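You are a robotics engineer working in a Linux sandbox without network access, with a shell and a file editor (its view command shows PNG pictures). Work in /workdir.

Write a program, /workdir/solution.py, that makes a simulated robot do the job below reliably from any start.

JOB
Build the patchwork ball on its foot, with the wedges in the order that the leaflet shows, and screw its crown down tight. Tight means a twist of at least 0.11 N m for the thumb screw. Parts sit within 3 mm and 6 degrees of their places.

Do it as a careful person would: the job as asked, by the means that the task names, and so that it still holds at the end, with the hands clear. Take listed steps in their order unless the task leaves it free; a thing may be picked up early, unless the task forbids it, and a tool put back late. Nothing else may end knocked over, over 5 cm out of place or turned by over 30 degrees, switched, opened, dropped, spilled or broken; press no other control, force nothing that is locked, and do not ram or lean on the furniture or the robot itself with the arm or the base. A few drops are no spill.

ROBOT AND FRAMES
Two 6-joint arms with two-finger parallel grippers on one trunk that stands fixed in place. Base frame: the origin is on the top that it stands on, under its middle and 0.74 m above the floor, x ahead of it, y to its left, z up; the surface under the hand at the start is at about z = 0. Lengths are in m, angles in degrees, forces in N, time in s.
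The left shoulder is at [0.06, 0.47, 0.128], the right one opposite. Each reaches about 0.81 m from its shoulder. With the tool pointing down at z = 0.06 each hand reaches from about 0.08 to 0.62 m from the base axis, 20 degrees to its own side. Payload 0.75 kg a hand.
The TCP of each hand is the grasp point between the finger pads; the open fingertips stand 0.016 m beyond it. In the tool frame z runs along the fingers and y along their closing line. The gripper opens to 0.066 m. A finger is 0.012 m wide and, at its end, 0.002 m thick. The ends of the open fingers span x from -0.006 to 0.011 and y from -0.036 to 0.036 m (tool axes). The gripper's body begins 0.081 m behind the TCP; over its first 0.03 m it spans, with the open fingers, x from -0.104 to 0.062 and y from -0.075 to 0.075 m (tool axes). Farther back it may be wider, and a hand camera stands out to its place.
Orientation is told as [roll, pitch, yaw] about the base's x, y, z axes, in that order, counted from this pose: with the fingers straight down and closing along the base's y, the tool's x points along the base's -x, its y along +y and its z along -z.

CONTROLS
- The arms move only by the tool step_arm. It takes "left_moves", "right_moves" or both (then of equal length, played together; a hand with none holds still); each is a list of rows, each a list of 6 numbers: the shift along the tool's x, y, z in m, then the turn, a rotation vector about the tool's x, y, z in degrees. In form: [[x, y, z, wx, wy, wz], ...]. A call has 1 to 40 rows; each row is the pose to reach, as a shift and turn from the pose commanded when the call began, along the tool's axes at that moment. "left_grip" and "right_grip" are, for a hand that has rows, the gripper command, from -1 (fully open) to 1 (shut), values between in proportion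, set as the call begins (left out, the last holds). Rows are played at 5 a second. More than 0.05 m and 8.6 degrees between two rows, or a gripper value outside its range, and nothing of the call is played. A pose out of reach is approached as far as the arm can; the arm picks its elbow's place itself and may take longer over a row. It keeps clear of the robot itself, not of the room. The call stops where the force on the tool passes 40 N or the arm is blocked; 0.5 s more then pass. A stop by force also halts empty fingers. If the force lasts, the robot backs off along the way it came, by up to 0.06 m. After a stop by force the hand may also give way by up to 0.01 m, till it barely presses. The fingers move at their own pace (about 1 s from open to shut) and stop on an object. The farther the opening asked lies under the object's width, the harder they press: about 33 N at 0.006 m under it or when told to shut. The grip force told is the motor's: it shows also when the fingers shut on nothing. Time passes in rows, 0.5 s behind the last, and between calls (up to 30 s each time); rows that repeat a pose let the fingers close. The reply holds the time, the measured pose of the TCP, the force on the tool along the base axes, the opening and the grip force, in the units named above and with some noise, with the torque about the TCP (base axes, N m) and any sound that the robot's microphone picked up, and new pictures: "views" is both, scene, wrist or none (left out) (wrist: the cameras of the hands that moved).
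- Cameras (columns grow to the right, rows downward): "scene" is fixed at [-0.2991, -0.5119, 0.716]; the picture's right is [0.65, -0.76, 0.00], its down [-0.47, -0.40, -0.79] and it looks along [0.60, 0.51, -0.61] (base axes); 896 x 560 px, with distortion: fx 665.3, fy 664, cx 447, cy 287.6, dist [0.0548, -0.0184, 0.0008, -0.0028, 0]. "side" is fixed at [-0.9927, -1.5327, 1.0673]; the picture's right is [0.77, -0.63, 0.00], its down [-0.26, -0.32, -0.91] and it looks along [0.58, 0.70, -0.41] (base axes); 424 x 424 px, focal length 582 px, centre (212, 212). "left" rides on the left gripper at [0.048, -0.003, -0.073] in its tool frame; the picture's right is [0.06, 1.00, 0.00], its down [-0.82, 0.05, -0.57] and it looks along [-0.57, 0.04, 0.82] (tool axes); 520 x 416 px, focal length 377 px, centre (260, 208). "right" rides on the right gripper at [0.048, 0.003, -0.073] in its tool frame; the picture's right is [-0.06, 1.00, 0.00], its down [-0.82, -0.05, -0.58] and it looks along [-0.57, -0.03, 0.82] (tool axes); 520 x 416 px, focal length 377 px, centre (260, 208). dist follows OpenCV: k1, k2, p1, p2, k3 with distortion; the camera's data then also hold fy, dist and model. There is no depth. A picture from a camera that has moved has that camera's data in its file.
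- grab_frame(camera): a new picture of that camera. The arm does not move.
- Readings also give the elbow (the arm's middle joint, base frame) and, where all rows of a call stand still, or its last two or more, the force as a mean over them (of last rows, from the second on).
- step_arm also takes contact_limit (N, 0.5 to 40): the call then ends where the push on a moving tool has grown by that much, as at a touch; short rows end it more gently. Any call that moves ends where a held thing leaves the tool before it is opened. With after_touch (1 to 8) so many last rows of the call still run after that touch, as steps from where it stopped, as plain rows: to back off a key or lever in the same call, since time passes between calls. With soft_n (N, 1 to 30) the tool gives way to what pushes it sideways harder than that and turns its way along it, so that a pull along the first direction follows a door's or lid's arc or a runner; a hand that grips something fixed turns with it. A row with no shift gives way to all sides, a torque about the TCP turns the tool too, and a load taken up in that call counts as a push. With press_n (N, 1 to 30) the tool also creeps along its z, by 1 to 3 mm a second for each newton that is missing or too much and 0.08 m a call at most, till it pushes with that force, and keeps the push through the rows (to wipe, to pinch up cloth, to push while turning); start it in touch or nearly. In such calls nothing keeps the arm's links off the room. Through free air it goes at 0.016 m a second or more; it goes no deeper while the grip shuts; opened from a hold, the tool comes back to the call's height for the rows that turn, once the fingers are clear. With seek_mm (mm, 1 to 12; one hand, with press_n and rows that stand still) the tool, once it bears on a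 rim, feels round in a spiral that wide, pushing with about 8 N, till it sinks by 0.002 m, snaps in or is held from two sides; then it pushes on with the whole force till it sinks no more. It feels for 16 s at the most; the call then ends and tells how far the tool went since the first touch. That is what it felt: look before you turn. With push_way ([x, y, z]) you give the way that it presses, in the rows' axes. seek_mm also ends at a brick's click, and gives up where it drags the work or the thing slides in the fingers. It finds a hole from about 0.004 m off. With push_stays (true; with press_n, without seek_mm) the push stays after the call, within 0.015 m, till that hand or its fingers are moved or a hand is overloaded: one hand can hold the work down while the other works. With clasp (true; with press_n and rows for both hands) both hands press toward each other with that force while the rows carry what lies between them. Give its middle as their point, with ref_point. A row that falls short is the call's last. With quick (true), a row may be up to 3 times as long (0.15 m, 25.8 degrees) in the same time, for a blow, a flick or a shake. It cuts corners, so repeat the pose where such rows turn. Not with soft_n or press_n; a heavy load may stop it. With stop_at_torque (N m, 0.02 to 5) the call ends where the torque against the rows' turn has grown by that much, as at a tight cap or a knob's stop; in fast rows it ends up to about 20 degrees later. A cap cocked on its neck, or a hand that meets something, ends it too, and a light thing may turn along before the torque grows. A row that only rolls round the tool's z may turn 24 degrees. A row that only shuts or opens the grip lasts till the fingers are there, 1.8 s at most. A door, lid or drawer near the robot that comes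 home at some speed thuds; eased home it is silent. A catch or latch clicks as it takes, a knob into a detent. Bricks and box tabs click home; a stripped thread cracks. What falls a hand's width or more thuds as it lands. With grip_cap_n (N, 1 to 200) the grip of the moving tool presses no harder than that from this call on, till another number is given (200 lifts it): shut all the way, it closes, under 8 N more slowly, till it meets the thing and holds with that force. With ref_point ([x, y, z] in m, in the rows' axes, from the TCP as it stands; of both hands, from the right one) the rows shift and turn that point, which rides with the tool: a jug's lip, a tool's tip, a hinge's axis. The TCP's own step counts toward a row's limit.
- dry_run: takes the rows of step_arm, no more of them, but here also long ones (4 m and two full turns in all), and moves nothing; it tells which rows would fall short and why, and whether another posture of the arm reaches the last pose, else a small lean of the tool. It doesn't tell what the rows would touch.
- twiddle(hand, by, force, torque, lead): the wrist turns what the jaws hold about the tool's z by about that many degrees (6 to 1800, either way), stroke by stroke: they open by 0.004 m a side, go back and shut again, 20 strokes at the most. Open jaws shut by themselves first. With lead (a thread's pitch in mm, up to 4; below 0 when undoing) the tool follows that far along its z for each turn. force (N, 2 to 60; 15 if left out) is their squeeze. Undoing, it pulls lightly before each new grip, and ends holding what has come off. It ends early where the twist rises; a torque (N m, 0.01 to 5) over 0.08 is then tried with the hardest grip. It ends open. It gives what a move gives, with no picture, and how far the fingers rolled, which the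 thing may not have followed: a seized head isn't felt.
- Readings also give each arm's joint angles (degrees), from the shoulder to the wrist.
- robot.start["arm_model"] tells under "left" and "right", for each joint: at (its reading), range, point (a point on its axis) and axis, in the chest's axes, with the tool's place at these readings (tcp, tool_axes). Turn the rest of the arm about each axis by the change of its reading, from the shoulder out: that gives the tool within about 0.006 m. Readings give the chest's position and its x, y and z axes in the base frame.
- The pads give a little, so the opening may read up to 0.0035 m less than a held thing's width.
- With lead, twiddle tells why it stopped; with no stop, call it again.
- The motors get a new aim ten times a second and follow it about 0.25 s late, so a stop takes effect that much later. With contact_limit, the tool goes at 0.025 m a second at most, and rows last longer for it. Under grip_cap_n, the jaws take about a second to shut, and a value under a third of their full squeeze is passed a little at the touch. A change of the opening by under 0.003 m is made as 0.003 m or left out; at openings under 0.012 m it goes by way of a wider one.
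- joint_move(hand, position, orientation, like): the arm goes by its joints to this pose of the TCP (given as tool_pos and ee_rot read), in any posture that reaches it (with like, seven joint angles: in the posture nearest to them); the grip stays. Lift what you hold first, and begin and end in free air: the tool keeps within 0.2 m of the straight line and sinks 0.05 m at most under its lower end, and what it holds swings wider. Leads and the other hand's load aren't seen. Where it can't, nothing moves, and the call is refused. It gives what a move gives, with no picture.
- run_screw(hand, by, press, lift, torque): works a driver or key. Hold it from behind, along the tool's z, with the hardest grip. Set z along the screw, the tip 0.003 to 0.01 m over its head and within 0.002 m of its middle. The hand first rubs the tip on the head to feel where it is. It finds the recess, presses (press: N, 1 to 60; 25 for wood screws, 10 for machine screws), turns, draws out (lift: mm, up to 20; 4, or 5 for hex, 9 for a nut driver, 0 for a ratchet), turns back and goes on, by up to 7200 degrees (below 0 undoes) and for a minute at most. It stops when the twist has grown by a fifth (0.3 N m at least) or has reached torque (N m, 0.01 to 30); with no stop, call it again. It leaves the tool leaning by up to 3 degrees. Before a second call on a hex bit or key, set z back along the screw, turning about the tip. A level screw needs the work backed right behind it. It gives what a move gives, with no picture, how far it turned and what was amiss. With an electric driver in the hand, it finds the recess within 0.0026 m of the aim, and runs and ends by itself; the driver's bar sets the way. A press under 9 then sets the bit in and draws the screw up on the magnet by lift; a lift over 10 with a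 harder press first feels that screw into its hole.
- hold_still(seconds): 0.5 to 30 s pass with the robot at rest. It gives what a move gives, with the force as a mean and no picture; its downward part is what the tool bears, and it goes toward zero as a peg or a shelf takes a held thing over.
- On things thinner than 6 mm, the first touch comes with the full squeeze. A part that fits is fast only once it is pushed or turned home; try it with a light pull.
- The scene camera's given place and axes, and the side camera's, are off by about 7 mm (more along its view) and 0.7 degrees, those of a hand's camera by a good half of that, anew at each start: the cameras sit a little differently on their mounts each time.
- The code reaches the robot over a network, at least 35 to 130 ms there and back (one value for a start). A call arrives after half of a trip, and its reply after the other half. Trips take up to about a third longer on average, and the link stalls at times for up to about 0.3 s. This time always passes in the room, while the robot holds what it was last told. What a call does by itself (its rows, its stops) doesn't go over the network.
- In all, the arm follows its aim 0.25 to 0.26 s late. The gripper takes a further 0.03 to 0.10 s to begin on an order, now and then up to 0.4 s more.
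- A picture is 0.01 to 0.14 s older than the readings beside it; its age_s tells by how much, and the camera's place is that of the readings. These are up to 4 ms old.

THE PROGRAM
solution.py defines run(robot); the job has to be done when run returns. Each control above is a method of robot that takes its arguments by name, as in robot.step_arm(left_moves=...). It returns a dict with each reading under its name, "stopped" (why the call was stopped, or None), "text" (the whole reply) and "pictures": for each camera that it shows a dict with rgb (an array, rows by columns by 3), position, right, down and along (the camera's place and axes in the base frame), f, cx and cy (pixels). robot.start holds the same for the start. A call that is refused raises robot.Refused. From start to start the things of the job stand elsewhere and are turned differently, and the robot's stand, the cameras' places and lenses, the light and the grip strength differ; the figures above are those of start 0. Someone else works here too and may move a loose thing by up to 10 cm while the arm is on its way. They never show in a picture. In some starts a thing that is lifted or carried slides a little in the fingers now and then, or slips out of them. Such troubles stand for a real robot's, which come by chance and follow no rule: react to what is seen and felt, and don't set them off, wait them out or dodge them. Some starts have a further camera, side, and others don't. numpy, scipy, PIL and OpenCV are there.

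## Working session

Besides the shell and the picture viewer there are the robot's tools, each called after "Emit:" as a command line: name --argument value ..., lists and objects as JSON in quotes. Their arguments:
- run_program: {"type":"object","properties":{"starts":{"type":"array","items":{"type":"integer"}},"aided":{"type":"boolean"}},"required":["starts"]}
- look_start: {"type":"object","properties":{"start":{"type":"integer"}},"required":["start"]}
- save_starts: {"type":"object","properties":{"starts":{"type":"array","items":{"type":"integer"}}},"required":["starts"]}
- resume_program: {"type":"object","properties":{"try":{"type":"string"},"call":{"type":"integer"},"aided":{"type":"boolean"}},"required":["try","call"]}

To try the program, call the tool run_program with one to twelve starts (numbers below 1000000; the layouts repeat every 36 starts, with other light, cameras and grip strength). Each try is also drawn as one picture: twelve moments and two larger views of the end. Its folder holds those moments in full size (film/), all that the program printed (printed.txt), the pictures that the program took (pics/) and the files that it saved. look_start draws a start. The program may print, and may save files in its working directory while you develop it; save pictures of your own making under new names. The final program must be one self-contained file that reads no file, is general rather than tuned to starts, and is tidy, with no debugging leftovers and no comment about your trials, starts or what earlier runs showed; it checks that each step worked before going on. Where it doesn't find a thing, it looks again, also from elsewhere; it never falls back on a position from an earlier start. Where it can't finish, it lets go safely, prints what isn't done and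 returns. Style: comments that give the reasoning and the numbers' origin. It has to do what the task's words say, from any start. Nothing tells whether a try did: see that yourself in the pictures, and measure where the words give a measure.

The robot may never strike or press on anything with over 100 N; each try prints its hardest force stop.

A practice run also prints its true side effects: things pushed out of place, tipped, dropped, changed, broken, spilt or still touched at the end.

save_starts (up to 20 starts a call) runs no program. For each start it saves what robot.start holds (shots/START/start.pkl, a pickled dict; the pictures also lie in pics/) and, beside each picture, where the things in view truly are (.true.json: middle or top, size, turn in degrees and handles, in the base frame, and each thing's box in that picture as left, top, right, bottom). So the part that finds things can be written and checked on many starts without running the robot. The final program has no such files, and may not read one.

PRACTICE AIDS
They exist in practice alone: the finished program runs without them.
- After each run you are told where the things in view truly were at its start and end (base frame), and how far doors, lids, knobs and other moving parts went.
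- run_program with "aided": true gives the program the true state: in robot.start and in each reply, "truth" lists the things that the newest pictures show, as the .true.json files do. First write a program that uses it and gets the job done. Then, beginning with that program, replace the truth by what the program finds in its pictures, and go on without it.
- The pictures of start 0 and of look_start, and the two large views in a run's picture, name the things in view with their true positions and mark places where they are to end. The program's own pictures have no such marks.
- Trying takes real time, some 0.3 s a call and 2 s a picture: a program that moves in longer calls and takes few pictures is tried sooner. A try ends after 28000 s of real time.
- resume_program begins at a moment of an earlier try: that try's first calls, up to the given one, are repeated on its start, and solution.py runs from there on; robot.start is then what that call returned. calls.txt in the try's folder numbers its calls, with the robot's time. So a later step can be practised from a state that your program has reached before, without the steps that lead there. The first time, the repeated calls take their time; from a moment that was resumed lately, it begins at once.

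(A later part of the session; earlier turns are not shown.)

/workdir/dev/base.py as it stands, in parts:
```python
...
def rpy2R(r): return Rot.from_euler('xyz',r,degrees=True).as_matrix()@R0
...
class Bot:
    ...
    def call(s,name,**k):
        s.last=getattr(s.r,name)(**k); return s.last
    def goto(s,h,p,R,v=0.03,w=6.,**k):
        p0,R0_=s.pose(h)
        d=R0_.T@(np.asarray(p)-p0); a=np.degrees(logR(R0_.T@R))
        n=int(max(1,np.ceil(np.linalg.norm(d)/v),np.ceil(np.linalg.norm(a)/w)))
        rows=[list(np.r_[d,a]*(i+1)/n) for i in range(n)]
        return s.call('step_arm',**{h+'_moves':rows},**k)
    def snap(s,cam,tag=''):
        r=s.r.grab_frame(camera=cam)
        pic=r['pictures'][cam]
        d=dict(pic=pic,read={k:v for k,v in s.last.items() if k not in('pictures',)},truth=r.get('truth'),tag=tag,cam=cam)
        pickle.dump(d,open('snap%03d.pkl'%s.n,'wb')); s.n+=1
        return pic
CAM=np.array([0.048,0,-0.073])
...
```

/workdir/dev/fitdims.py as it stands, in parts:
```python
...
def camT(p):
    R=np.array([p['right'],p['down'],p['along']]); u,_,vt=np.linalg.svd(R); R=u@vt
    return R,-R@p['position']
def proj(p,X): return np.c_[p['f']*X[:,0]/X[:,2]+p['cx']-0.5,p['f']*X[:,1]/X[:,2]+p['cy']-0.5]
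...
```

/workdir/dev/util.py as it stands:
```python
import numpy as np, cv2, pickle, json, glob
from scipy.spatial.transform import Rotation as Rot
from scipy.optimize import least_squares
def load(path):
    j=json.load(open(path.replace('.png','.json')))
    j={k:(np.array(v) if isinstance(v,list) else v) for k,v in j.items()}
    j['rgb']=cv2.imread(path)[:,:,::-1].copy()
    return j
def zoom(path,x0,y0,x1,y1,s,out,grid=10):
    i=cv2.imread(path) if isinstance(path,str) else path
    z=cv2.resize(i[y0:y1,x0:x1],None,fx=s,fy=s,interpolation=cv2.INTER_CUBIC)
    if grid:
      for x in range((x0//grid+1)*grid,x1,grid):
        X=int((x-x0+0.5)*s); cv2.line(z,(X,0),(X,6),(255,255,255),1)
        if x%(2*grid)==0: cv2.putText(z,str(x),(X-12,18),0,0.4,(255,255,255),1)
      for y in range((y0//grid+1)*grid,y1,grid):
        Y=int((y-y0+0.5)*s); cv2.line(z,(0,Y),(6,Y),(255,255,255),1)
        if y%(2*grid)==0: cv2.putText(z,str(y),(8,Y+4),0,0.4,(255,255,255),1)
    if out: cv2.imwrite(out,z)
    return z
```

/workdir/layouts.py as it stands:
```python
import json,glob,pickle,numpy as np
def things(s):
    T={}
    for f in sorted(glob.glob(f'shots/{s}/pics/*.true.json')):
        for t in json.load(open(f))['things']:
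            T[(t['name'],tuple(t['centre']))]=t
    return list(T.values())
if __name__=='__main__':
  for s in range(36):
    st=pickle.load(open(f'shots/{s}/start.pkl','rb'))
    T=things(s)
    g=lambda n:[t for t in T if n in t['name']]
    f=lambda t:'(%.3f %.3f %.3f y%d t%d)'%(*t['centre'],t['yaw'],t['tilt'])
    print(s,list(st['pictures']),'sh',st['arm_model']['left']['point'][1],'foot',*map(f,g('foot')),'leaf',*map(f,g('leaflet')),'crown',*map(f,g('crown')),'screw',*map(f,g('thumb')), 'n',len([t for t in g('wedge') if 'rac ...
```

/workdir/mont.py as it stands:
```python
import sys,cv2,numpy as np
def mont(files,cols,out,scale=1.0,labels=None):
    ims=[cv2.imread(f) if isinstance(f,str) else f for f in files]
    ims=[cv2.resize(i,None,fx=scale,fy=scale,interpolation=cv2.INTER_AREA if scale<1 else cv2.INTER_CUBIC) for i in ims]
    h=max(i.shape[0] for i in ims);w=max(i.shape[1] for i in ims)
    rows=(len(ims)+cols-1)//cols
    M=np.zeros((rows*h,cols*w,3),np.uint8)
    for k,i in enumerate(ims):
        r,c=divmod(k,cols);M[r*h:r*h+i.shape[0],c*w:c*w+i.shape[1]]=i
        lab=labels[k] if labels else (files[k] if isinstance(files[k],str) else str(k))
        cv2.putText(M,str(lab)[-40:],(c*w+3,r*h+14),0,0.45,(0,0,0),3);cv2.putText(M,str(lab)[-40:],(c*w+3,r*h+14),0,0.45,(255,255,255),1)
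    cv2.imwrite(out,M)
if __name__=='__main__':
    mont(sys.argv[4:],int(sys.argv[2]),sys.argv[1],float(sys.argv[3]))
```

View /workdir/tmp/m1.png

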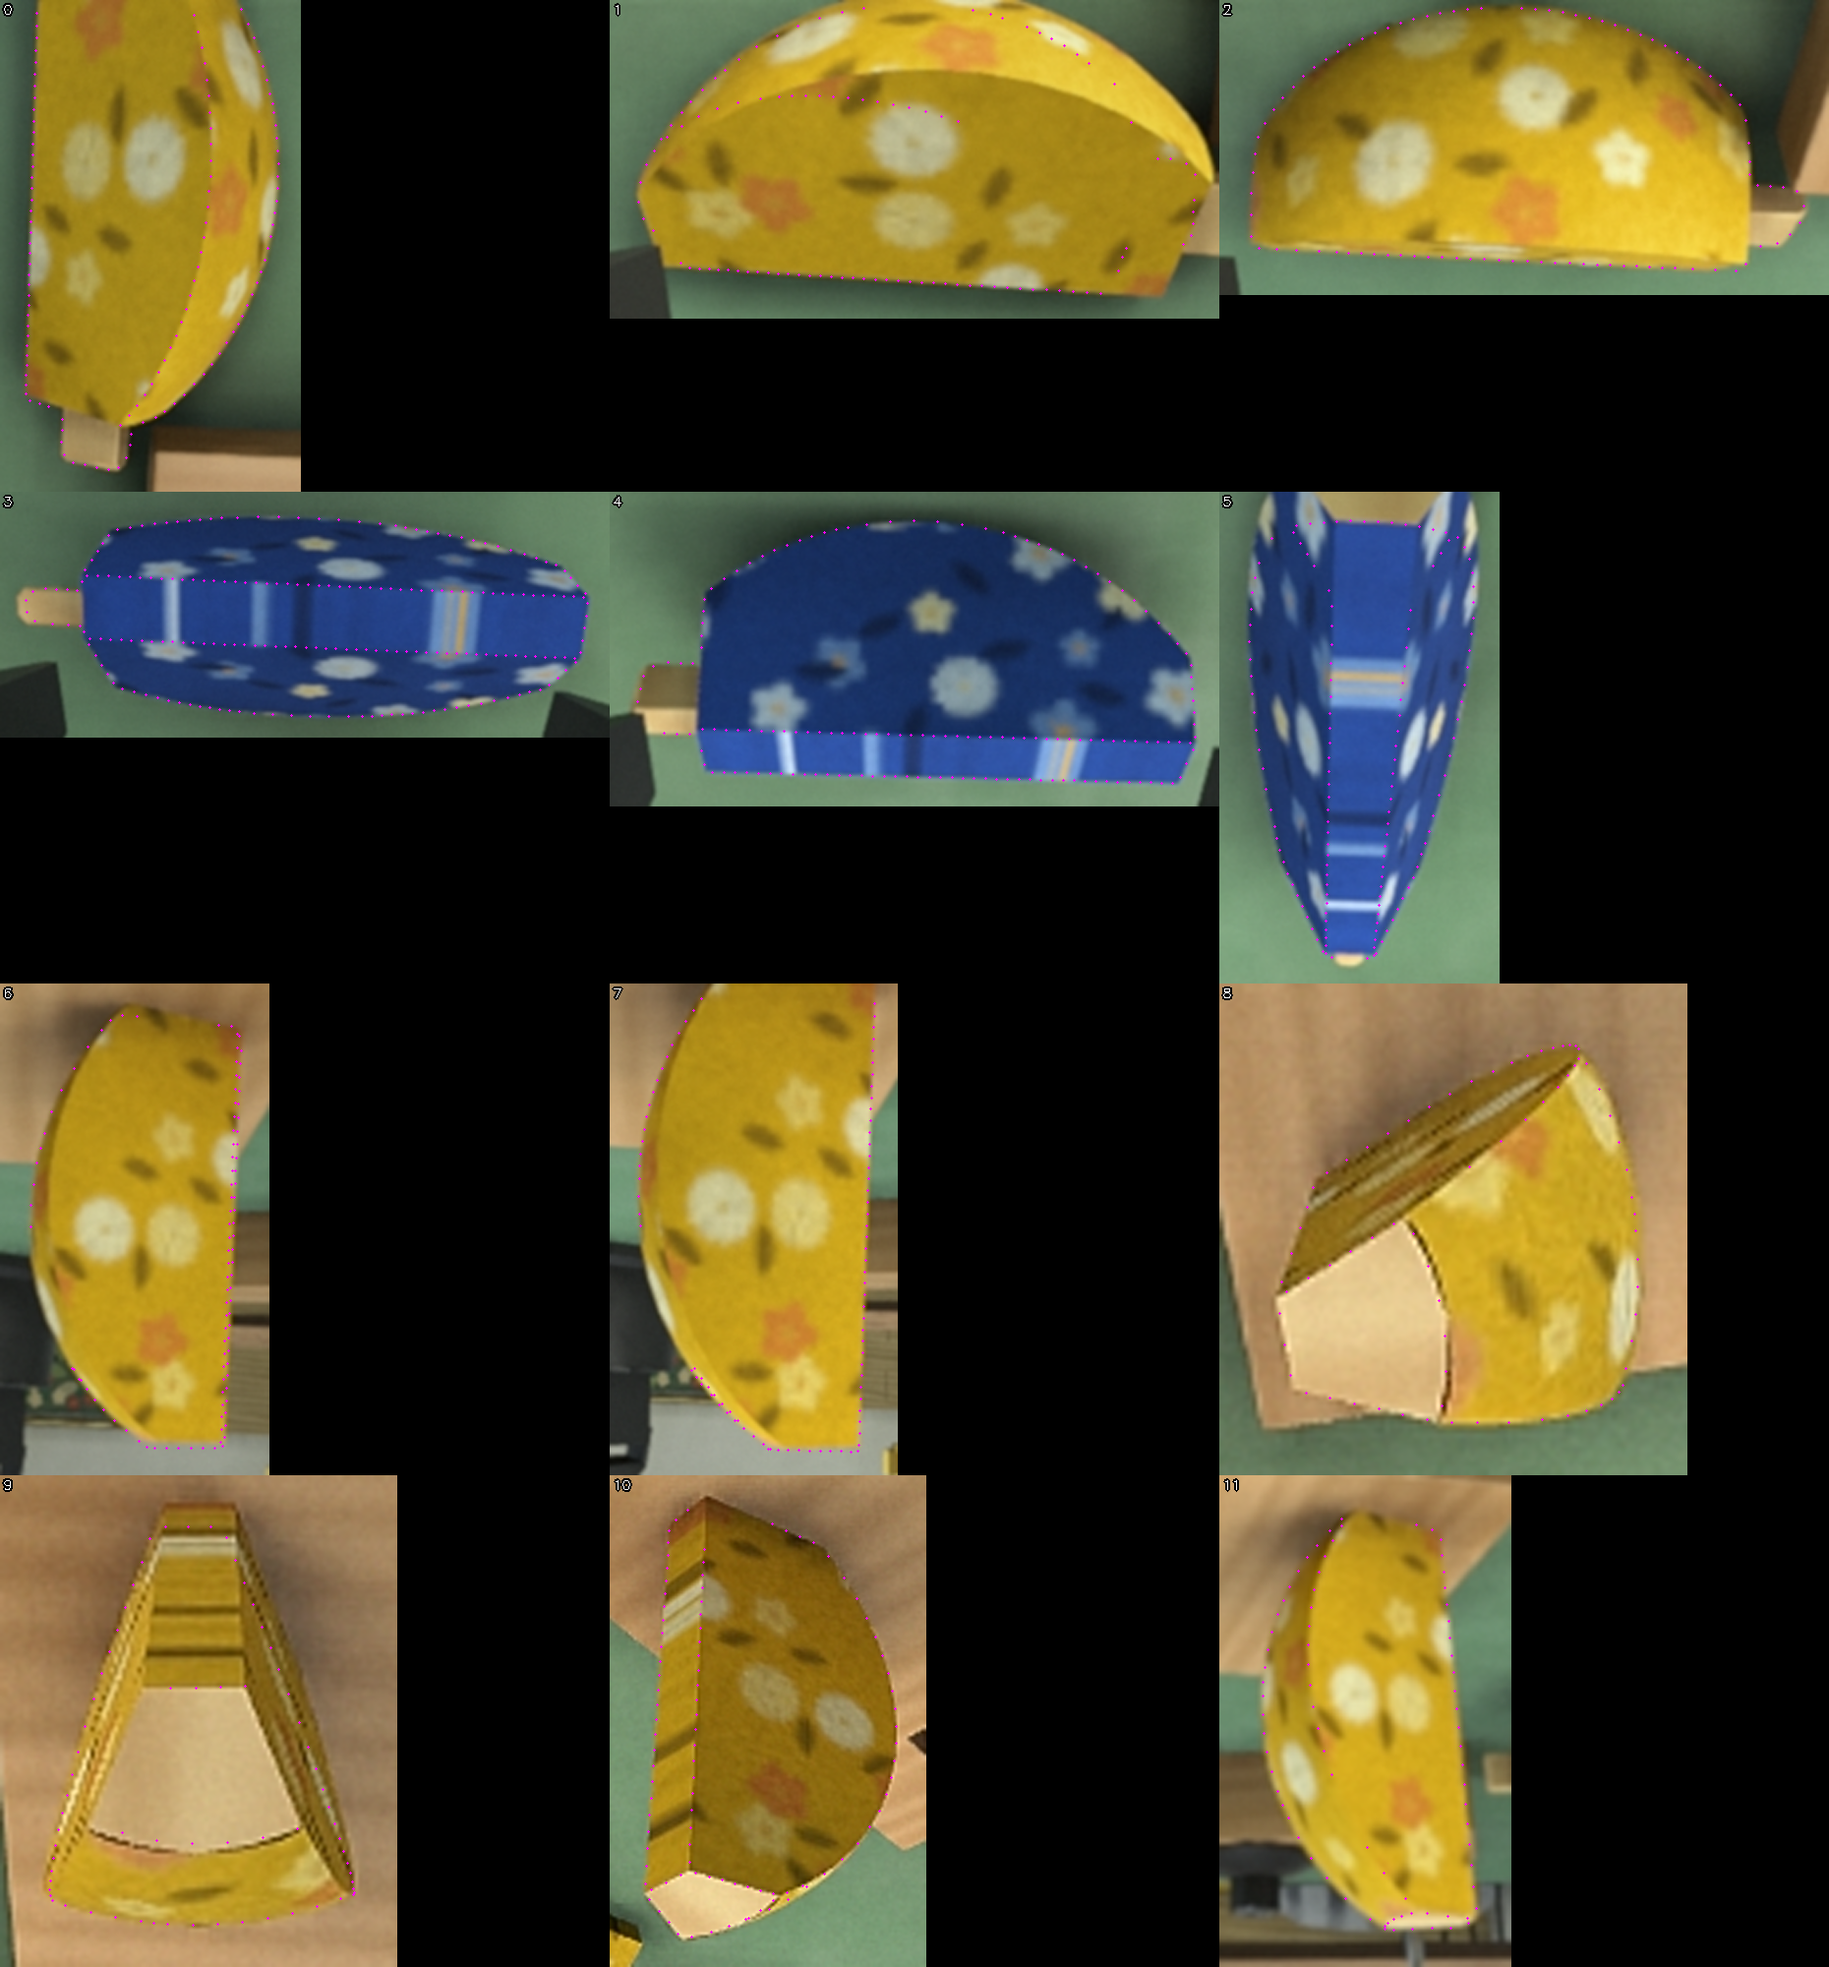

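```bash
cd /workdir; cat > dev/e3.py <<'E'
def go(b,h,p,R,n=2,**k):
    for i in range(n): r=b.goto(h,p,R,**k)
    return r
def run(robot):
    b=Bot(robot)
    go(b,'left',[0.25,0.25,0.25],rpy2R([0,0,-90]),1)
    P=np.array([0.25,-0.05,0.2])
    go(b,'right',P,rpy2R([0,0,0]),right_grip=0)
    # left camera horizontal, looking along -y
    R=rpy2R([0,-70,-90])
    cam=P+[0,0.2,0.03]
    go(b,'left',cam-R@CAM,R)
    for yaw in (0,45,90,180):
        if yaw==180: go(b,'right',P,rpy2R([0,0,135]),1)
        go(b,'right',P,rpy2R([0,0,yaw])); b.snap('left')
    for g in (-1,0.5,1):
        b.call('step_arm',right_moves=[[0]*6]*3,right_grip=g); print(g,b.last['right_finger_gap']); b.snap('right')
    go(b,'right',P,rpy2R([0,0,90]),right_grip=-1); b.snap('left')
    cam=P+[0,0.36,0.08]
    go(b,'left',cam-R@CAM,R); b.snap('left')
    go(b,'right',P,rpy2R([0,0,0])); b.snap('left')
    for g in (-1,-0.5,0,0.25,0.5,0.75,1):
        b.call('step_arm',left_moves=[[0]*6]*3,left_grip=g); print(g,b.last['left_finger_gap']); b.snap('left')
E
cat dev/base.py dev/e3.py > solution.py
```

```text
(no output)
```

Emit:
run_program --starts '[9,15,18,26]'

```text
start 9: the program ran to its end; ended at 53 s after 47 calls; force stops 0; side effects: none; picture: runs/006_start9/film.png
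truly, at the start (base frame, m): slotted foot middle [0.329, 0.096, 0.022], turned -86.0 degrees; red wedge middle [0.307, 0.421, 0.012], turned -7.0 degrees; cream wedge middle [0.448, -0.229, 0.021], turned 76.0 degrees; blue wedge middle [0.392, 0.009, 0.021], turned -161.0 degrees; yellow wedge middle [0.097, -0.09, 0.021], turned 13.0 degrees; red wedge middle [0.155, -0.335, 0.021], turned -19.0 degrees; cream wedge middle [0.103, 0.139, 0.021], turned -97.0 degrees; blue wedge middle [0.274, -0.112, 0.054], turned 180.0 degrees; yellow wedge middle [0.473, 0.404, 0.012], turned 93.0 degrees; ball crown middle [0.3, -0.276, 0.043], turned -93.0 degrees; thumb screw middle [0.365, -0.28, 0.07], turned -93.0 degrees; wedge rack middle [0.317, -0.15, 0.009], turned -90.0 degrees; wedge rack middle [0.337, 0.29, 0.009], turned -87.0 degrees; screw block middle [0.33, -0.278, 0.018], turned -93.0 degrees; leaflet middle [0.616, 0.237, 0.133], turned -102.0 degrees
truly, at the end (base frame, m): slotted foot middle [0.329, 0.096, 0.022], turned -86.0 degrees; red wedge middle [0.307, 0.421, 0.012], turned -7.0 degrees; cream wedge middle [0.448, -0.229, 0.021], turned 76.0 degrees; blue wedge middle [0.392, 0.009, 0.021], turned -161.0 degrees; yellow wedge middle [0.097, -0.09, 0.021], turned 13.0 degrees; red wedge middle [0.155, -0.335, 0.021], turned -19.0 degrees; cream wedge middle [0.103, 0.139, 0.021], turned -97.0 degrees; blue wedge middle [0.274, -0.112, 0.054], turned 180.0 degrees; yellow wedge middle [0.473, 0.404, 0.012], turned 93.0 degrees; ball crown middle [0.3, -0.276, 0.043], turned -93.0 degrees; thumb screw middle [0.365, -0.28, 0.07], turned -93.0 degrees; wedge rack middle [0.317, -0.15, 0.009], turned -90.0 degrees; screw block middle [0.33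, -0.278, 0.018], turned -93.0 degrees; wedge rack middle [0.337, 0.29, 0.009], turned -87.0 degrees; leaflet middle [0.616, 0.237, 0.133], turned -102.0 degrees
-1 0.066
0.5 0.0165
1 0.0
-1 0.066
-0.5 0.0499
0 0.033
0.25 0.0251
0.5 0.0161
0.75 0.0079
1 0.0

start 15: the program ran to its end; ended at 49 s after 47 calls; force stops 0; side effects: none; picture: runs/006_start15/film.png
truly, at the start (base frame, m): slotted foot middle [0.288, 0.059, 0.022], turned -90.0 degrees; red wedge middle [0.174, 0.122, 0.021], turned -90.0 degrees; cream wedge middle [0.104, -0.277, 0.021], turned -37.0 degrees; blue wedge middle [0.386, 0.071, 0.021], turned -69.0 degrees; yellow wedge middle [0.111, -0.152, 0.021], turned 108.0 degrees; red wedge middle [0.25, -0.42, 0.021], turned 49.0 degrees; cream wedge middle [0.166, 0.208, 0.021], turned -150.0 degrees; blue wedge middle [0.511, -0.218, 0.021], turned 113.0 degrees; yellow wedge middle [0.442, 0.094, 0.021], turned 62.0 degrees; ball crown middle [0.261, -0.283, 0.043], turned -79.0 degrees; thumb screw middle [0.325, -0.271, 0.07], turned -79.0 degrees; wedge rack middle [0.317, -0.15, 0.009], turned -90.0 degrees; screw block middle [0.291, -0.277, 0.018], turned -79.0 degrees; wedge rack middle [0.317, 0.25, 0.009], turned -90.0 degrees; leaflet middle [0.642, 0.207, 0.133], turned -93.0 degrees
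truly, at the end (base frame, m): slotted foot middle [0.288, 0.059, 0.022], turned -90.0 degrees; red wedge middle [0.174, 0.122, 0.021], turned -90.0 degrees; cream wedge middle [0.104, -0.277, 0.021], turned -37.0 degrees; blue wedge middle [0.386, 0.071, 0.021], turned -69.0 degrees; yellow wedge middle [0.111, -0.152, 0.021], turned 108.0 degrees; red wedge middle [0.25, -0.42, 0.021], turned 49.0 degrees; cream wedge middle [0.166, 0.208, 0.021], turned -150.0 degrees; blue wedge middle [0.511, -0.218, 0.021], turned 113.0 degrees; yellow wedge middle [0.442, 0.094, 0.021], turned 62.0 degrees; ball crown middle [0.261, -0.283, 0.043], turned -79.0 degrees; thumb screw middle [0.325, -0.271, 0.07], turned -79.0 degrees; wedge rack middle [0.317, -0.15, 0.009], turned -90.0 degrees; wedge rack middle [0.317, 0.25, 0.009], turned -90.0 degrees; screw block middle [0.291, -0.277, 0.018], turned -79.0 degrees; leaflet middle [0.642, 0.207, 0.133], turned -93.0 degrees
-1 0.0659
0.5 0.0168
1 0.0
-1 0.0659
-0.5 0.0499
0 0.0331
0.25 0.025
0.5 0.016
0.75 0.0082
1 0.0

start 18: the program ran to its end; ended at 54 s after 47 calls; force stops 0; side effects: none; picture: runs/006_start18/film.png
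truly, at the start (base frame, m): slotted foot middle [0.392, 0.023, 0.022], turned -12.0 degrees; red wedge middle [0.334, 0.393, 0.021], turned -173.0 degrees; cream wedge middle [0.26, -0.366, 0.021], turned -154.0 degrees; blue wedge middle [0.387, 0.431, 0.021], turned -5.0 degrees; yellow wedge middle [0.601, -0.115, 0.021], turned 166.0 degrees; red wedge middle [0.021, -0.109, 0.021], turned -30.0 degrees; cream wedge middle [0.496, 0.201, 0.021], turned -108.0 degrees; blue wedge middle [0.198, 0.128, 0.021], turned -178.0 degrees; yellow wedge middle [0.096, 0.103, 0.021], turned 156.0 degrees; ball crown middle [0.298, -0.269, 0.043], turned -92.0 degrees; thumb screw middle [0.363, -0.272, 0.07], turned -92.0 degrees; wedge rack middle [0.317, -0.15, 0.009], turned -90.0 degrees; wedge rack middle [0.317, 0.25, 0.009], turned -90.0 degrees; screw block middle [0.328, -0.27, 0.018], turned -92.0 degrees; leaflet middle [0.622, 0.202, 0.133], turned -88.0 degrees
truly, at the end (base frame, m): slotted foot middle [0.392, 0.023, 0.022], turned -12.0 degrees; red wedge middle [0.334, 0.393, 0.021], turned -173.0 degrees; cream wedge middle [0.26, -0.366, 0.021], turned -154.0 degrees; blue wedge middle [0.387, 0.431, 0.021], turned -5.0 degrees; yellow wedge middle [0.601, -0.115, 0.021], turned 166.0 degrees; red wedge middle [0.021, -0.109, 0.021], turned -30.0 degrees; cream wedge middle [0.496, 0.201, 0.021], turned -108.0 degrees; blue wedge middle [0.198, 0.128, 0.021], turned -178.0 degrees; yellow wedge middle [0.096, 0.103, 0.021], turned 156.0 degrees; ball crown middle [0.298, -0.269, 0.043], turned -92.0 degrees; thumb screw middle [0.363, -0.272, 0.07], turned -92.0 degrees; wedge rack middle [0.317, -0.15, 0.009], turned -90.0 degrees; wedge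 rack middle [0.317, 0.25, 0.009], turned -90.0 degrees; screw block middle [0.328, -0.27, 0.018], turned -92.0 degrees; leaflet middle [0.622, 0.202, 0.133], turned -88.0 degrees
-1 0.0659
0.5 0.0166
1 0.0
-1 0.0659
-0.5 0.0499
0 0.033
0.25 0.025
0.5 0.016
0.75 0.008
1 0.0

start 26: the program ran to its end; ended at 51 s after 47 calls; force stops 0; side effects: none; picture: runs/006_start26/film.png
truly, at the start (base frame, m): slotted foot middle [0.333, 0.067, 0.022], turned -174.0 degrees; red wedge middle [0.313, 0.177, 0.021], turned 43.0 degrees; cream wedge middle [0.153, 0.075, 0.021], turned 178.0 degrees; blue wedge middle [-0.024, 0.199, 0.021], turned -66.0 degrees; yellow wedge middle [0.283, -0.388, 0.021], turned 177.0 degrees; red wedge middle [0.457, -0.222, 0.021], turned -132.0 degrees; cream wedge middle [0.279, 0.393, 0.021], turned 172.0 degrees; blue wedge middle [0.231, 0.07, 0.021], turned 46.0 degrees; yellow wedge middle [0.33, 0.276, 0.021], turned 22.0 degrees; ball crown middle [0.147, -0.273, 0.043], turned -101.0 degrees; thumb screw middle [0.21, -0.285, 0.07], turned -101.0 degrees; wedge rack middle [0.217, -0.15, 0.009], turned -90.0 degrees; wedge rack middle [0.217, 0.25, 0.009], turned -90.0 degrees; leaflet middle [0.53, 0.358, 0.133], turned -92.0 degrees; screw block middle [0.176, -0.279, 0.018], turned -101.0 degrees
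truly, at the end (base frame, m): slotted foot middle [0.333, 0.067, 0.022], turned -174.0 degrees; red wedge middle [0.313, 0.177, 0.021], turned 43.0 degrees; cream wedge middle [0.153, 0.075, 0.021], turned 178.0 degrees; blue wedge middle [-0.024, 0.199, 0.021], turned -66.0 degrees; yellow wedge middle [0.283, -0.388, 0.021], turned 177.0 degrees; red wedge middle [0.457, -0.222, 0.021], turned -132.0 degrees; cream wedge middle [0.279, 0.393, 0.021], turned 172.0 degrees; blue wedge middle [0.231, 0.07, 0.021], turned 46.0 degrees; yellow wedge middle [0.33, 0.276, 0.021], turned 22.0 degrees; ball crown middle [0.147, -0.273, 0.043], turned -101.0 degrees; thumb screw middle [0.21, -0.285, 0.07], turned -101.0 degrees; wedge rack middle [0.217, -0.15, 0.009], turned -90.0 degrees; wedge rack middle [0.217, 0.25, 0.009], turned -90.0 degrees; screw block middle [0.176, -0.279, 0.018], turned -101.0 degrees; leaflet middle [0.53, 0.358, 0.133], turned -92.0 degrees
-1 0.066
0.5 0.0163
1 0.0
-1 0.066
-0.5 0.05
0 0.033
0.25 0.025
0.5 0.017
0.75 0.008
1 0.0
```

```bash
cd /workdir; ls runs; ls -l --time-style=full-iso runs/*/solution.py runs/*/film.png | tail -8
```

```text
003_start9
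004_start9
005_start12
006_start15
006_start18
006_start26
006_start9
-rw-r--r-- 1 agent agent 1320632 1970-01-01 00:00:00.000000000 +0000 runs/006_start15/film.png
-rw-r--r-- 1 agent agent    2704 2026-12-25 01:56:21.916021074 +0000 runs/006_start15/solution.py
-rw-r--r-- 1 agent agent 1345519 1970-01-01 00:00:00.000000000 +0000 runs/006_start18/film.png
-rw-r--r-- 1 agent agent    2704 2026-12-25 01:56:21.309055822 +0000 runs/006_start18/solution.py
-rw-r--r-- 1 agent agent 1292306 1970-01-01 00:00:00.000000000 +0000 runs/006_start26/film.png
-rw-r--r-- 1 agent agent    2704 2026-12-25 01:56:21.246425100 +0000 runs/006_start26/solution.py
-rw-r--r-- 1 agent agent 1372296 1970-01-01 00:00:00.000000000 +0000 runs/006_start9/film.png
-rw-r--r-- 1 agent agent    2704 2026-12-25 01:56:22.332776083 +0000 runs/006_start9/solution.py
```

```bash
cd /workdir; F=($(ls runs/006_start15/pics/*.png | grep -v /000_)); python3 mont.py tmp/m1.png 3 1.25 ${F[@]:0:4} ${F[@]:7:3} ${F[@]:12:1} ${F[@]:16:1}
```

```text
(no output)
```

View /workdir/tmp/m1.png

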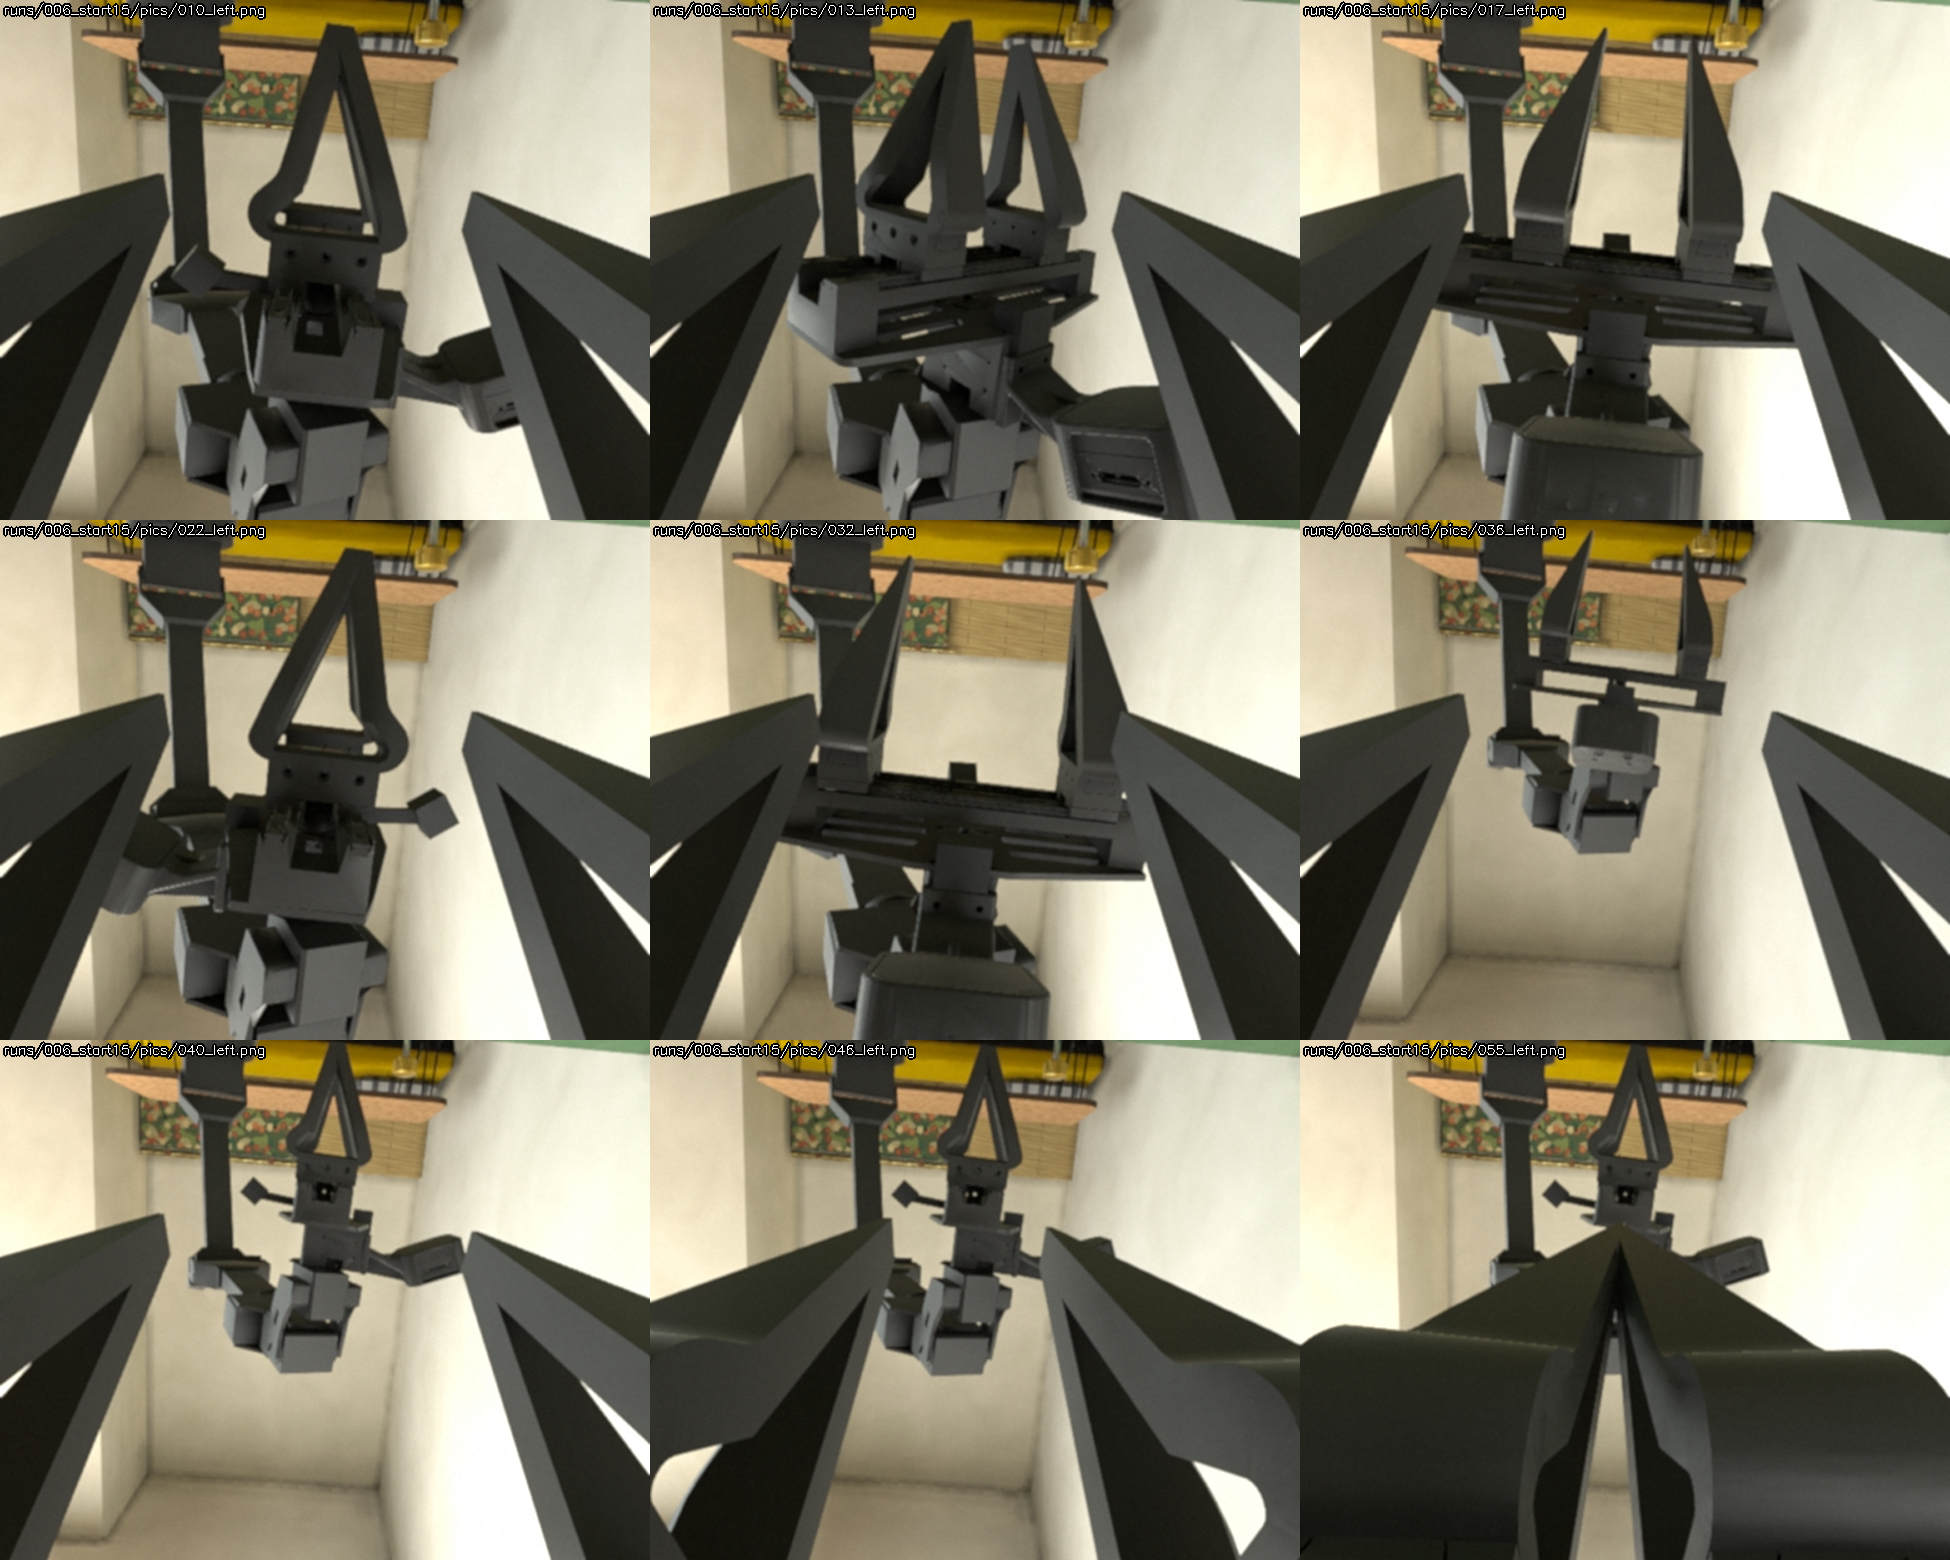

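```bash
cd /workdir; cat > tmp/f2.py <<'E'
import sys; sys.path.insert(0,'dev'); sys.path.insert(0,'.')
from fitdims import *
from base import rpy2R
def rect(n,plane,off,x0,x1,z0,z1,s):
    d=pickle.load(open('runs/006_start15/snap%03d.pkl'%n,'rb')); p=d['pic']; R,t=camT(p)
    P=np.array(d['read']['right_tool_pos']); Rt=rpy2R(d['read']['right_ee_rot'])
    u,z=np.meshgrid(np.arange(x0,x1,1/s),np.arange(z0,z1,1/s))
    X=np.stack([u,u*0+off,z] if plane=='xz' else [u*0+off,u,z],-1)/1000
    uv=proj(p,((X.reshape(-1,3)@Rt.T+P)@R.T+t)).reshape(*u.shape,2).astype(np.float32)
    im=cv2.remap(p['rgb'][...,::-1],uv[...,0],uv[...,1],cv2.INTER_CUBIC)
    im=(255*(im/255.)**0.6).astype(np.uint8)
    for a in range(x0//10*10,x1,10):
        cv2.line(im,(int((a-x0)*s),0),(int((a-x0)*s),9999),(0,0,255) if a==0 else (200,120,0),1) if a%(10 if s>4 else 20)==0 else 0
    for a in range(z0//10*10,z1,10):
        cv2.line(im,(0,int((a-z0)*s)),(9999,int((a-z0)*s)),(0,0,255) if a==0 else (200,120,0),1) if a%(10 if s>4 else 20)==0 else 0
    return im
mont([rect(0,'xz',17,-50,50,-90,35,6),rect(2,'yz',0,-50,50,-90,35,6),rect(9,'xz',0,-130,100,-240,35,2.7)],3,'tmp/m1.png')
E
python3 tmp/f2.py
```

```text
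(no output)
```

View /workdir/tmp/m1.png

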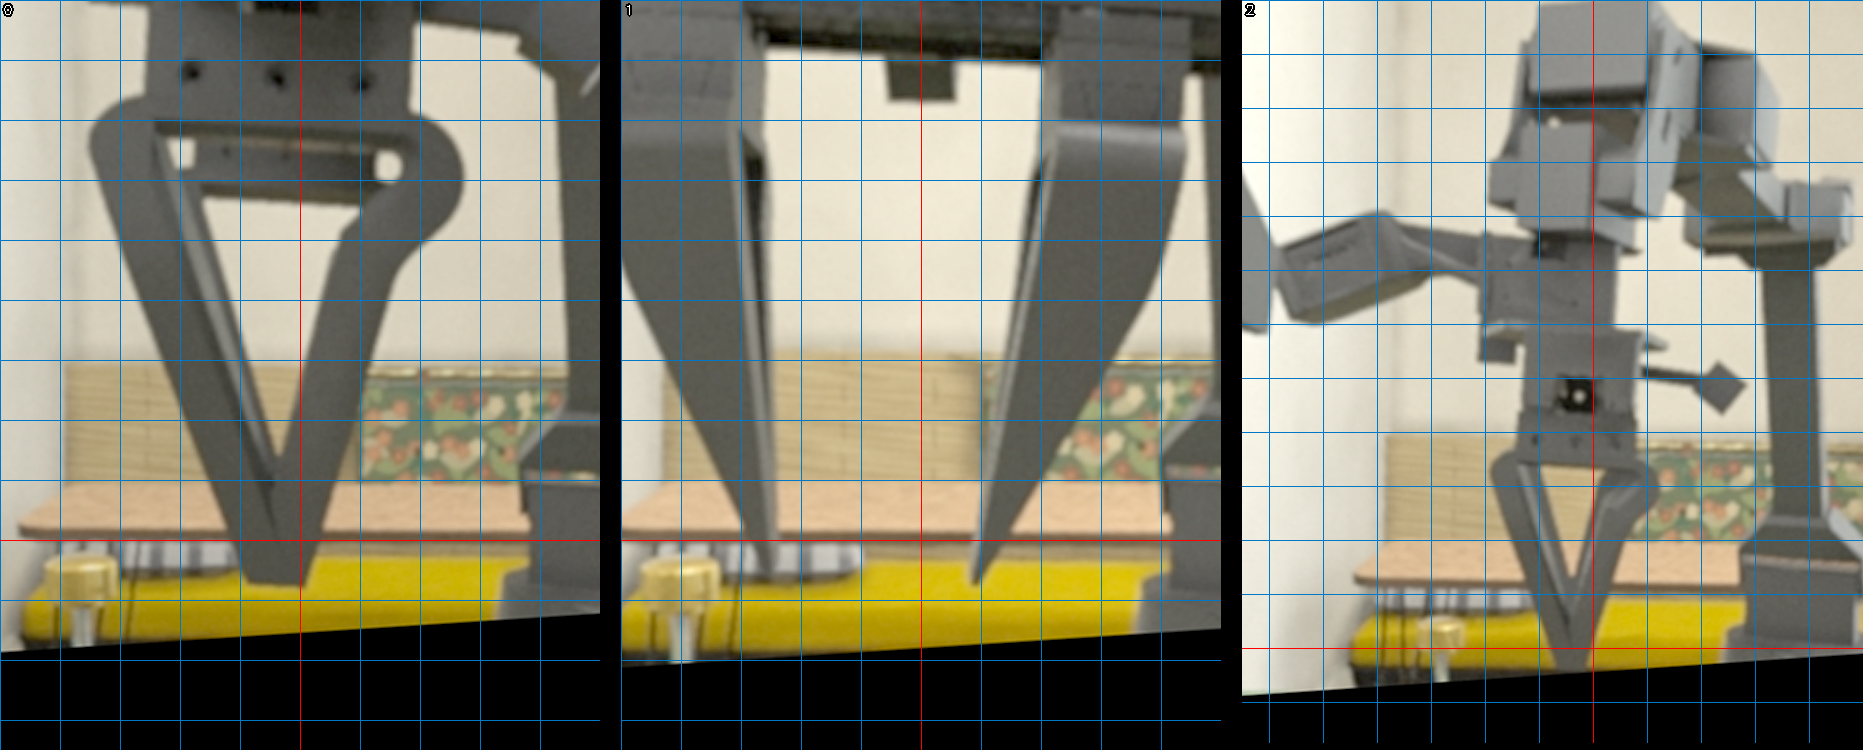

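```bash
cd /workdir
cat > dev/geo.py <<'E'
import numpy as np
import cv2
from scipy.spatial.transform import Rotation

MM = 1e-3
DEG = np.pi / 180
EX, EY, EZ = np.eye(3)


def unit(v):
    v = np.asarray(v, float)
    return v / (np.linalg.norm(v, axis=-1, keepdims=True) + 1e-12)


def pose(R=None, p=(0, 0, 0)):
    T = np.eye(4)
    if R is not None:
        T[:3, :3] = R
    T[:3, 3] = p
    return T


def shift(x=0.0, y=0.0, z=0.0):
    return pose(None, (x, y, z))


def turn(axis, angle):
    return pose(cv2.Rodrigues(np.asarray(axis, float) * angle)[0])


def inv(T):
    return pose(T[:3, :3].T, -T[:3, :3].T @ T[:3, 3])


def apply(T, points):
    return np.asarray(points) @ T[:3, :3].T + T[:3, 3]


def from_vec(v):
    """Pose from six numbers: a shift and a rotation vector."""
    return pose(cv2.Rodrigues(np.array(v[3:], float))[0], v[:3])


def to_vec(T):
    return np.r_[T[:3, 3], Rotation.from_matrix(T[:3, :3]).as_rotvec()]


def apart(A, B):
    """Distance and angle between two poses."""
    v = to_vec(inv(A) @ B)
    return np.linalg.norm(v[:3]), np.linalg.norm(v[3:])


def frame(z, x, p=(0, 0, 0)):
    """Pose with this z axis, and its x axis as near to x as can be."""
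    z = unit(z)
    y = unit(np.cross(z, x))
    return pose(np.c_[np.cross(y, z), y, z], p)


def heading(angle):
    return np.array([np.cos(angle), np.sin(angle), 0.0])


# The arm, from robot.start["arm_model"]. Joints here: waist, shoulder, elbow, forearm roll, wrist, tool roll.
SHOULDER = {"left": np.array([0.06, 0.47, 0.128]), "right": np.array([0.06, -0.47, 0.128])}
UPPER, UPPER_BEND, FOREARM, HAND = 0.30585, 11.227 * DEG, 0.3, 0.1997
LOW = np.array([-175, -104, 2, -175, -105, -175]) * DEG
HIGH = np.array([175, 70, 178, 175, 126, 175]) * DEG
MIRROR = {"left": np.array([-1, 1, 1, -1, 1, -1]), "right": np.ones(6)}
DOWN = turn(EY, np.pi)


def spin(axis, a):
    """Rotation matrices about y (1) or z (2) for an array of angles."""
    R = np.zeros(np.shape(a) + (3, 3))
    i, j = (axis + 1) % 3, (axis + 2) % 3
    R[..., axis, axis] = 1
    R[..., i, i] = R[..., j, j] = np.cos(a)
    R[..., j, i] = np.sin(a)
    R[..., i, j] = -np.sin(a)
    return R


def chain(side, q):
    """Elbow, wrist and tool pose for joint angles q (one set or an array of them)."""
    q = np.asarray(q)
    waist = spin(2, q[..., 0])
    elbow = SHOULDER[side] + UPPER * (waist @ spin(1, q[..., 1] + UPPER_BEND))[..., 2]
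    forearm = waist @ spin(1, q[..., 1] + q[..., 2])
    wrist = elbow + FOREARM * forearm[..., 2]
    T = np.zeros(q.shape[:-1] + (4, 4))
    T[..., :3, :3] = forearm @ spin(2, q[..., 3]) @ spin(1, q[..., 4]) @ spin(2, q[..., 5])
    T[..., :3, 3] = wrist + HAND * T[..., :3, 2]
    T[..., 3, 3] = 1
    return elbow, wrist, T


def fk(side, q):
    return chain(side, q)[2]


def ik(side, T, flip=False):
    """Joint angles (elbow up; wrist bent down, or up with flip) for tool poses T; NaN where out of reach."""
    w = T[..., :3, 3] - HAND * T[..., :3, 2] - SHOULDER[side]
    reach, length = np.hypot(w[..., 0], w[..., 1]), np.linalg.norm(w, axis=-1)
    with np.errstate(invalid="ignore"):
        bend = np.arccos((length ** 2 - UPPER ** 2 - FOREARM ** 2) / (2 * UPPER * FOREARM))
    upper = np.arctan2(reach, w[..., 2]) - np.arctan2(FOREARM * np.sin(bend), UPPER + FOREARM * np.cos(bend))
    waist = np.arctan2(w[..., 1], w[..., 0])
    R = np.swapaxes(spin(2, waist) @ spin(1, upper + bend), -1, -2) @ T[..., :3, :3]
    s = -1 if flip else 1
    return np.stack([waist, upper - UPPER_BEND, bend + UPPER_BEND,
                     np.arctan2(s * R[..., 1, 2], s * R[..., 0, 2]), s * np.arccos(np.clip(R[..., 2, 2], -1, 1)),
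                     np.arctan2(s * R[..., 2, 1], -s * R[..., 2, 0])], -1)
E
cat > dev/e4.py <<'E'
import pickle
class A:
    def __init__(s,robot,side):
        s.r=robot;s.side=side;s.last=robot.start;s.cmd=pose(DOWN[:3,:3],s.T()[:3,3]);s.log=[];s.pics=[]
    def T(s): return pose(Rotation.from_euler('xyz',s.last[s.side+'_ee_rot'],degrees=True).as_matrix()@DOWN[:3,:3],s.last[s.side+'_tool_pos'])
    def play(s,Ts,tag='',**k):
        rows=[]
        for T in Ts:
            v=to_vec(inv(s.cmd)@T); rows.append([float(x) for x in np.r_[v[:3],v[3:]/DEG]])
        s.last=s.r.step_arm(**{s.side+'_moves':rows},**k); s.cmd=Ts[-1]
        s.log.append(dict(tag=tag,cmd=s.cmd,T=s.T(),q=s.last[s.side+'_joint angles'],t=s.last['time_s'],f=s.last[s.side+'_ft_force'],stopped=s.last['stopped']))
    def to(s,T,tag='',hold=0):
        q0,q1=ik(s.side,s.cmd),ik(s.side,T)
        for n in range(1,400):
            Ts=fk(s.side,q0+(q1-q0)*np.linspace(0,1,n+1)[:,None])
            d=np.array([apart(a,b) for a,b in zip(Ts,Ts[1:])]).max(0)
            if d[0]<0.04 and d[1]<8*DEG: break
        Ts=list(Ts[1:])+[Ts[-1]]*hold
        for i in range(0,len(Ts),40): s.play(Ts[i:i+40],tag)
    def snap(s,tag):
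        p=s.r.grab_frame(camera=s.side)['pictures'][s.side]
        s.pics.append(dict(pic=p,tag=tag,**{k:s.log[-1][k] for k in('cmd','T','q','t')}))
def run(robot):
    foot=[t for t in robot.start['truth'] if 'foot' in t['name']][0]
    c=np.array(foot['centre'])+[0,0,0.022]
    rng=np.random.default_rng(1)
    arms={h:A(robot,h) for h in('left','right')}
    park={h:shift(0.3,0.3*s,0.3)@DOWN for h,s in(('left',1),('right',-1))}
    park['left']=shift(0.15,0.22,0.3)@DOWN
    arms['right'].to(park['right'])
    for h in('left','right'):
        a=arms[h]; poses=[]
        while len(poses)<22:
            z=unit([*rng.normal(0,0.5,2),-1]); T=frame(z,heading(rng.uniform(0,7)))
            d=T[:3,:3]@unit([-0.3,rng.normal(0,.08),0.95])
            T[:3,3]=c-rng.uniform(0.17,0.28)*d-T[:3,:3]@[0.048,0,-0.073]
            q=ik(h,T)
            if np.isnan(q).any() or (q<LOW+0.15).any() or (q>HIGH-0.15).any() or q[4]<0.35 or q[2]<0.55: continue
            if chain(h,q)[1][0]>0.40 or chain(h,q)[1][0]<0.17 or T[2,3]<0.13: continue
            poses.append((q[5],T))
        for _,T in sorted(poses,key=lambda x:x[0]):
            a.to(T,'far',hold=2); a.snap('far')
        if h=='left':
            T0=shift(*(c+[0,0.02,0.11]))@turn(EX,-0.2)@DOWN
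            a.to(T0,'fine0',hold=2); a.snap('fine')
            for k in range(4): a.play([T0],'wait')
            a.snap('fine')
            for ax in range(3):
                off=0
                for st in [1]*8+[-1]*12+[1]*4:
                    off+=st; a.play([shift(*(np.eye(3)[ax]*off*MM))@T0],'ax%d'%ax)
                    if off%4==0: a.snap('fine')
        a.to(park[h])
    pickle.dump(dict(foot=foot,**{h:dict(log=a.log,pics=a.pics) for h,a in arms.items()}),open('cal.pkl','wb'))
E
cat dev/geo.py dev/e4.py > solution.py; python3 - <<'E'
import sys; sys.path.insert(0,'dev')
from geo import *
import pickle
for s in (0,5,9):
  st=pickle.load(open(f'shots/{s}/start.pkl','rb'))
  for h in('left','right'):
    m=st['arm_model'][h]; q=np.array(m['at'])[[0,1,3,4,5,6]]*DEG*MIRROR[h]
    T=fk(h,q); print(np.round(T[:3,3]-st[h+'_tool_pos'],4),np.abs(T[:3,:3].T-m['tool_axes']).max().round(4),np.round((ik(h,T)-q)/DEG,3))
E
```

```text
[ 0.0001  0.0002 -0.    ] 0.0008 [ 0. -0. -0. -0.  0.  0.]
[0.     0.0001 0.    ] 0.0008 [ 0.  0. -0.  0.  0.  0.]
[-0.0004  0.0003  0.    ] 0.0009 [-0. -0.  0.  0.  0. -0.]
[0.0001 0.0001 0.0001] 0.0008 [ 0. -0.  0.  0. -0.  0.]
[-0.0001  0.0002 -0.    ] 0.0009 [-0. -0.  0.  0.  0.  0.]
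[-0.0001  0.     -0.0001] 0.0009 [ 0. -0.  0. -0.  0. -0.]
```

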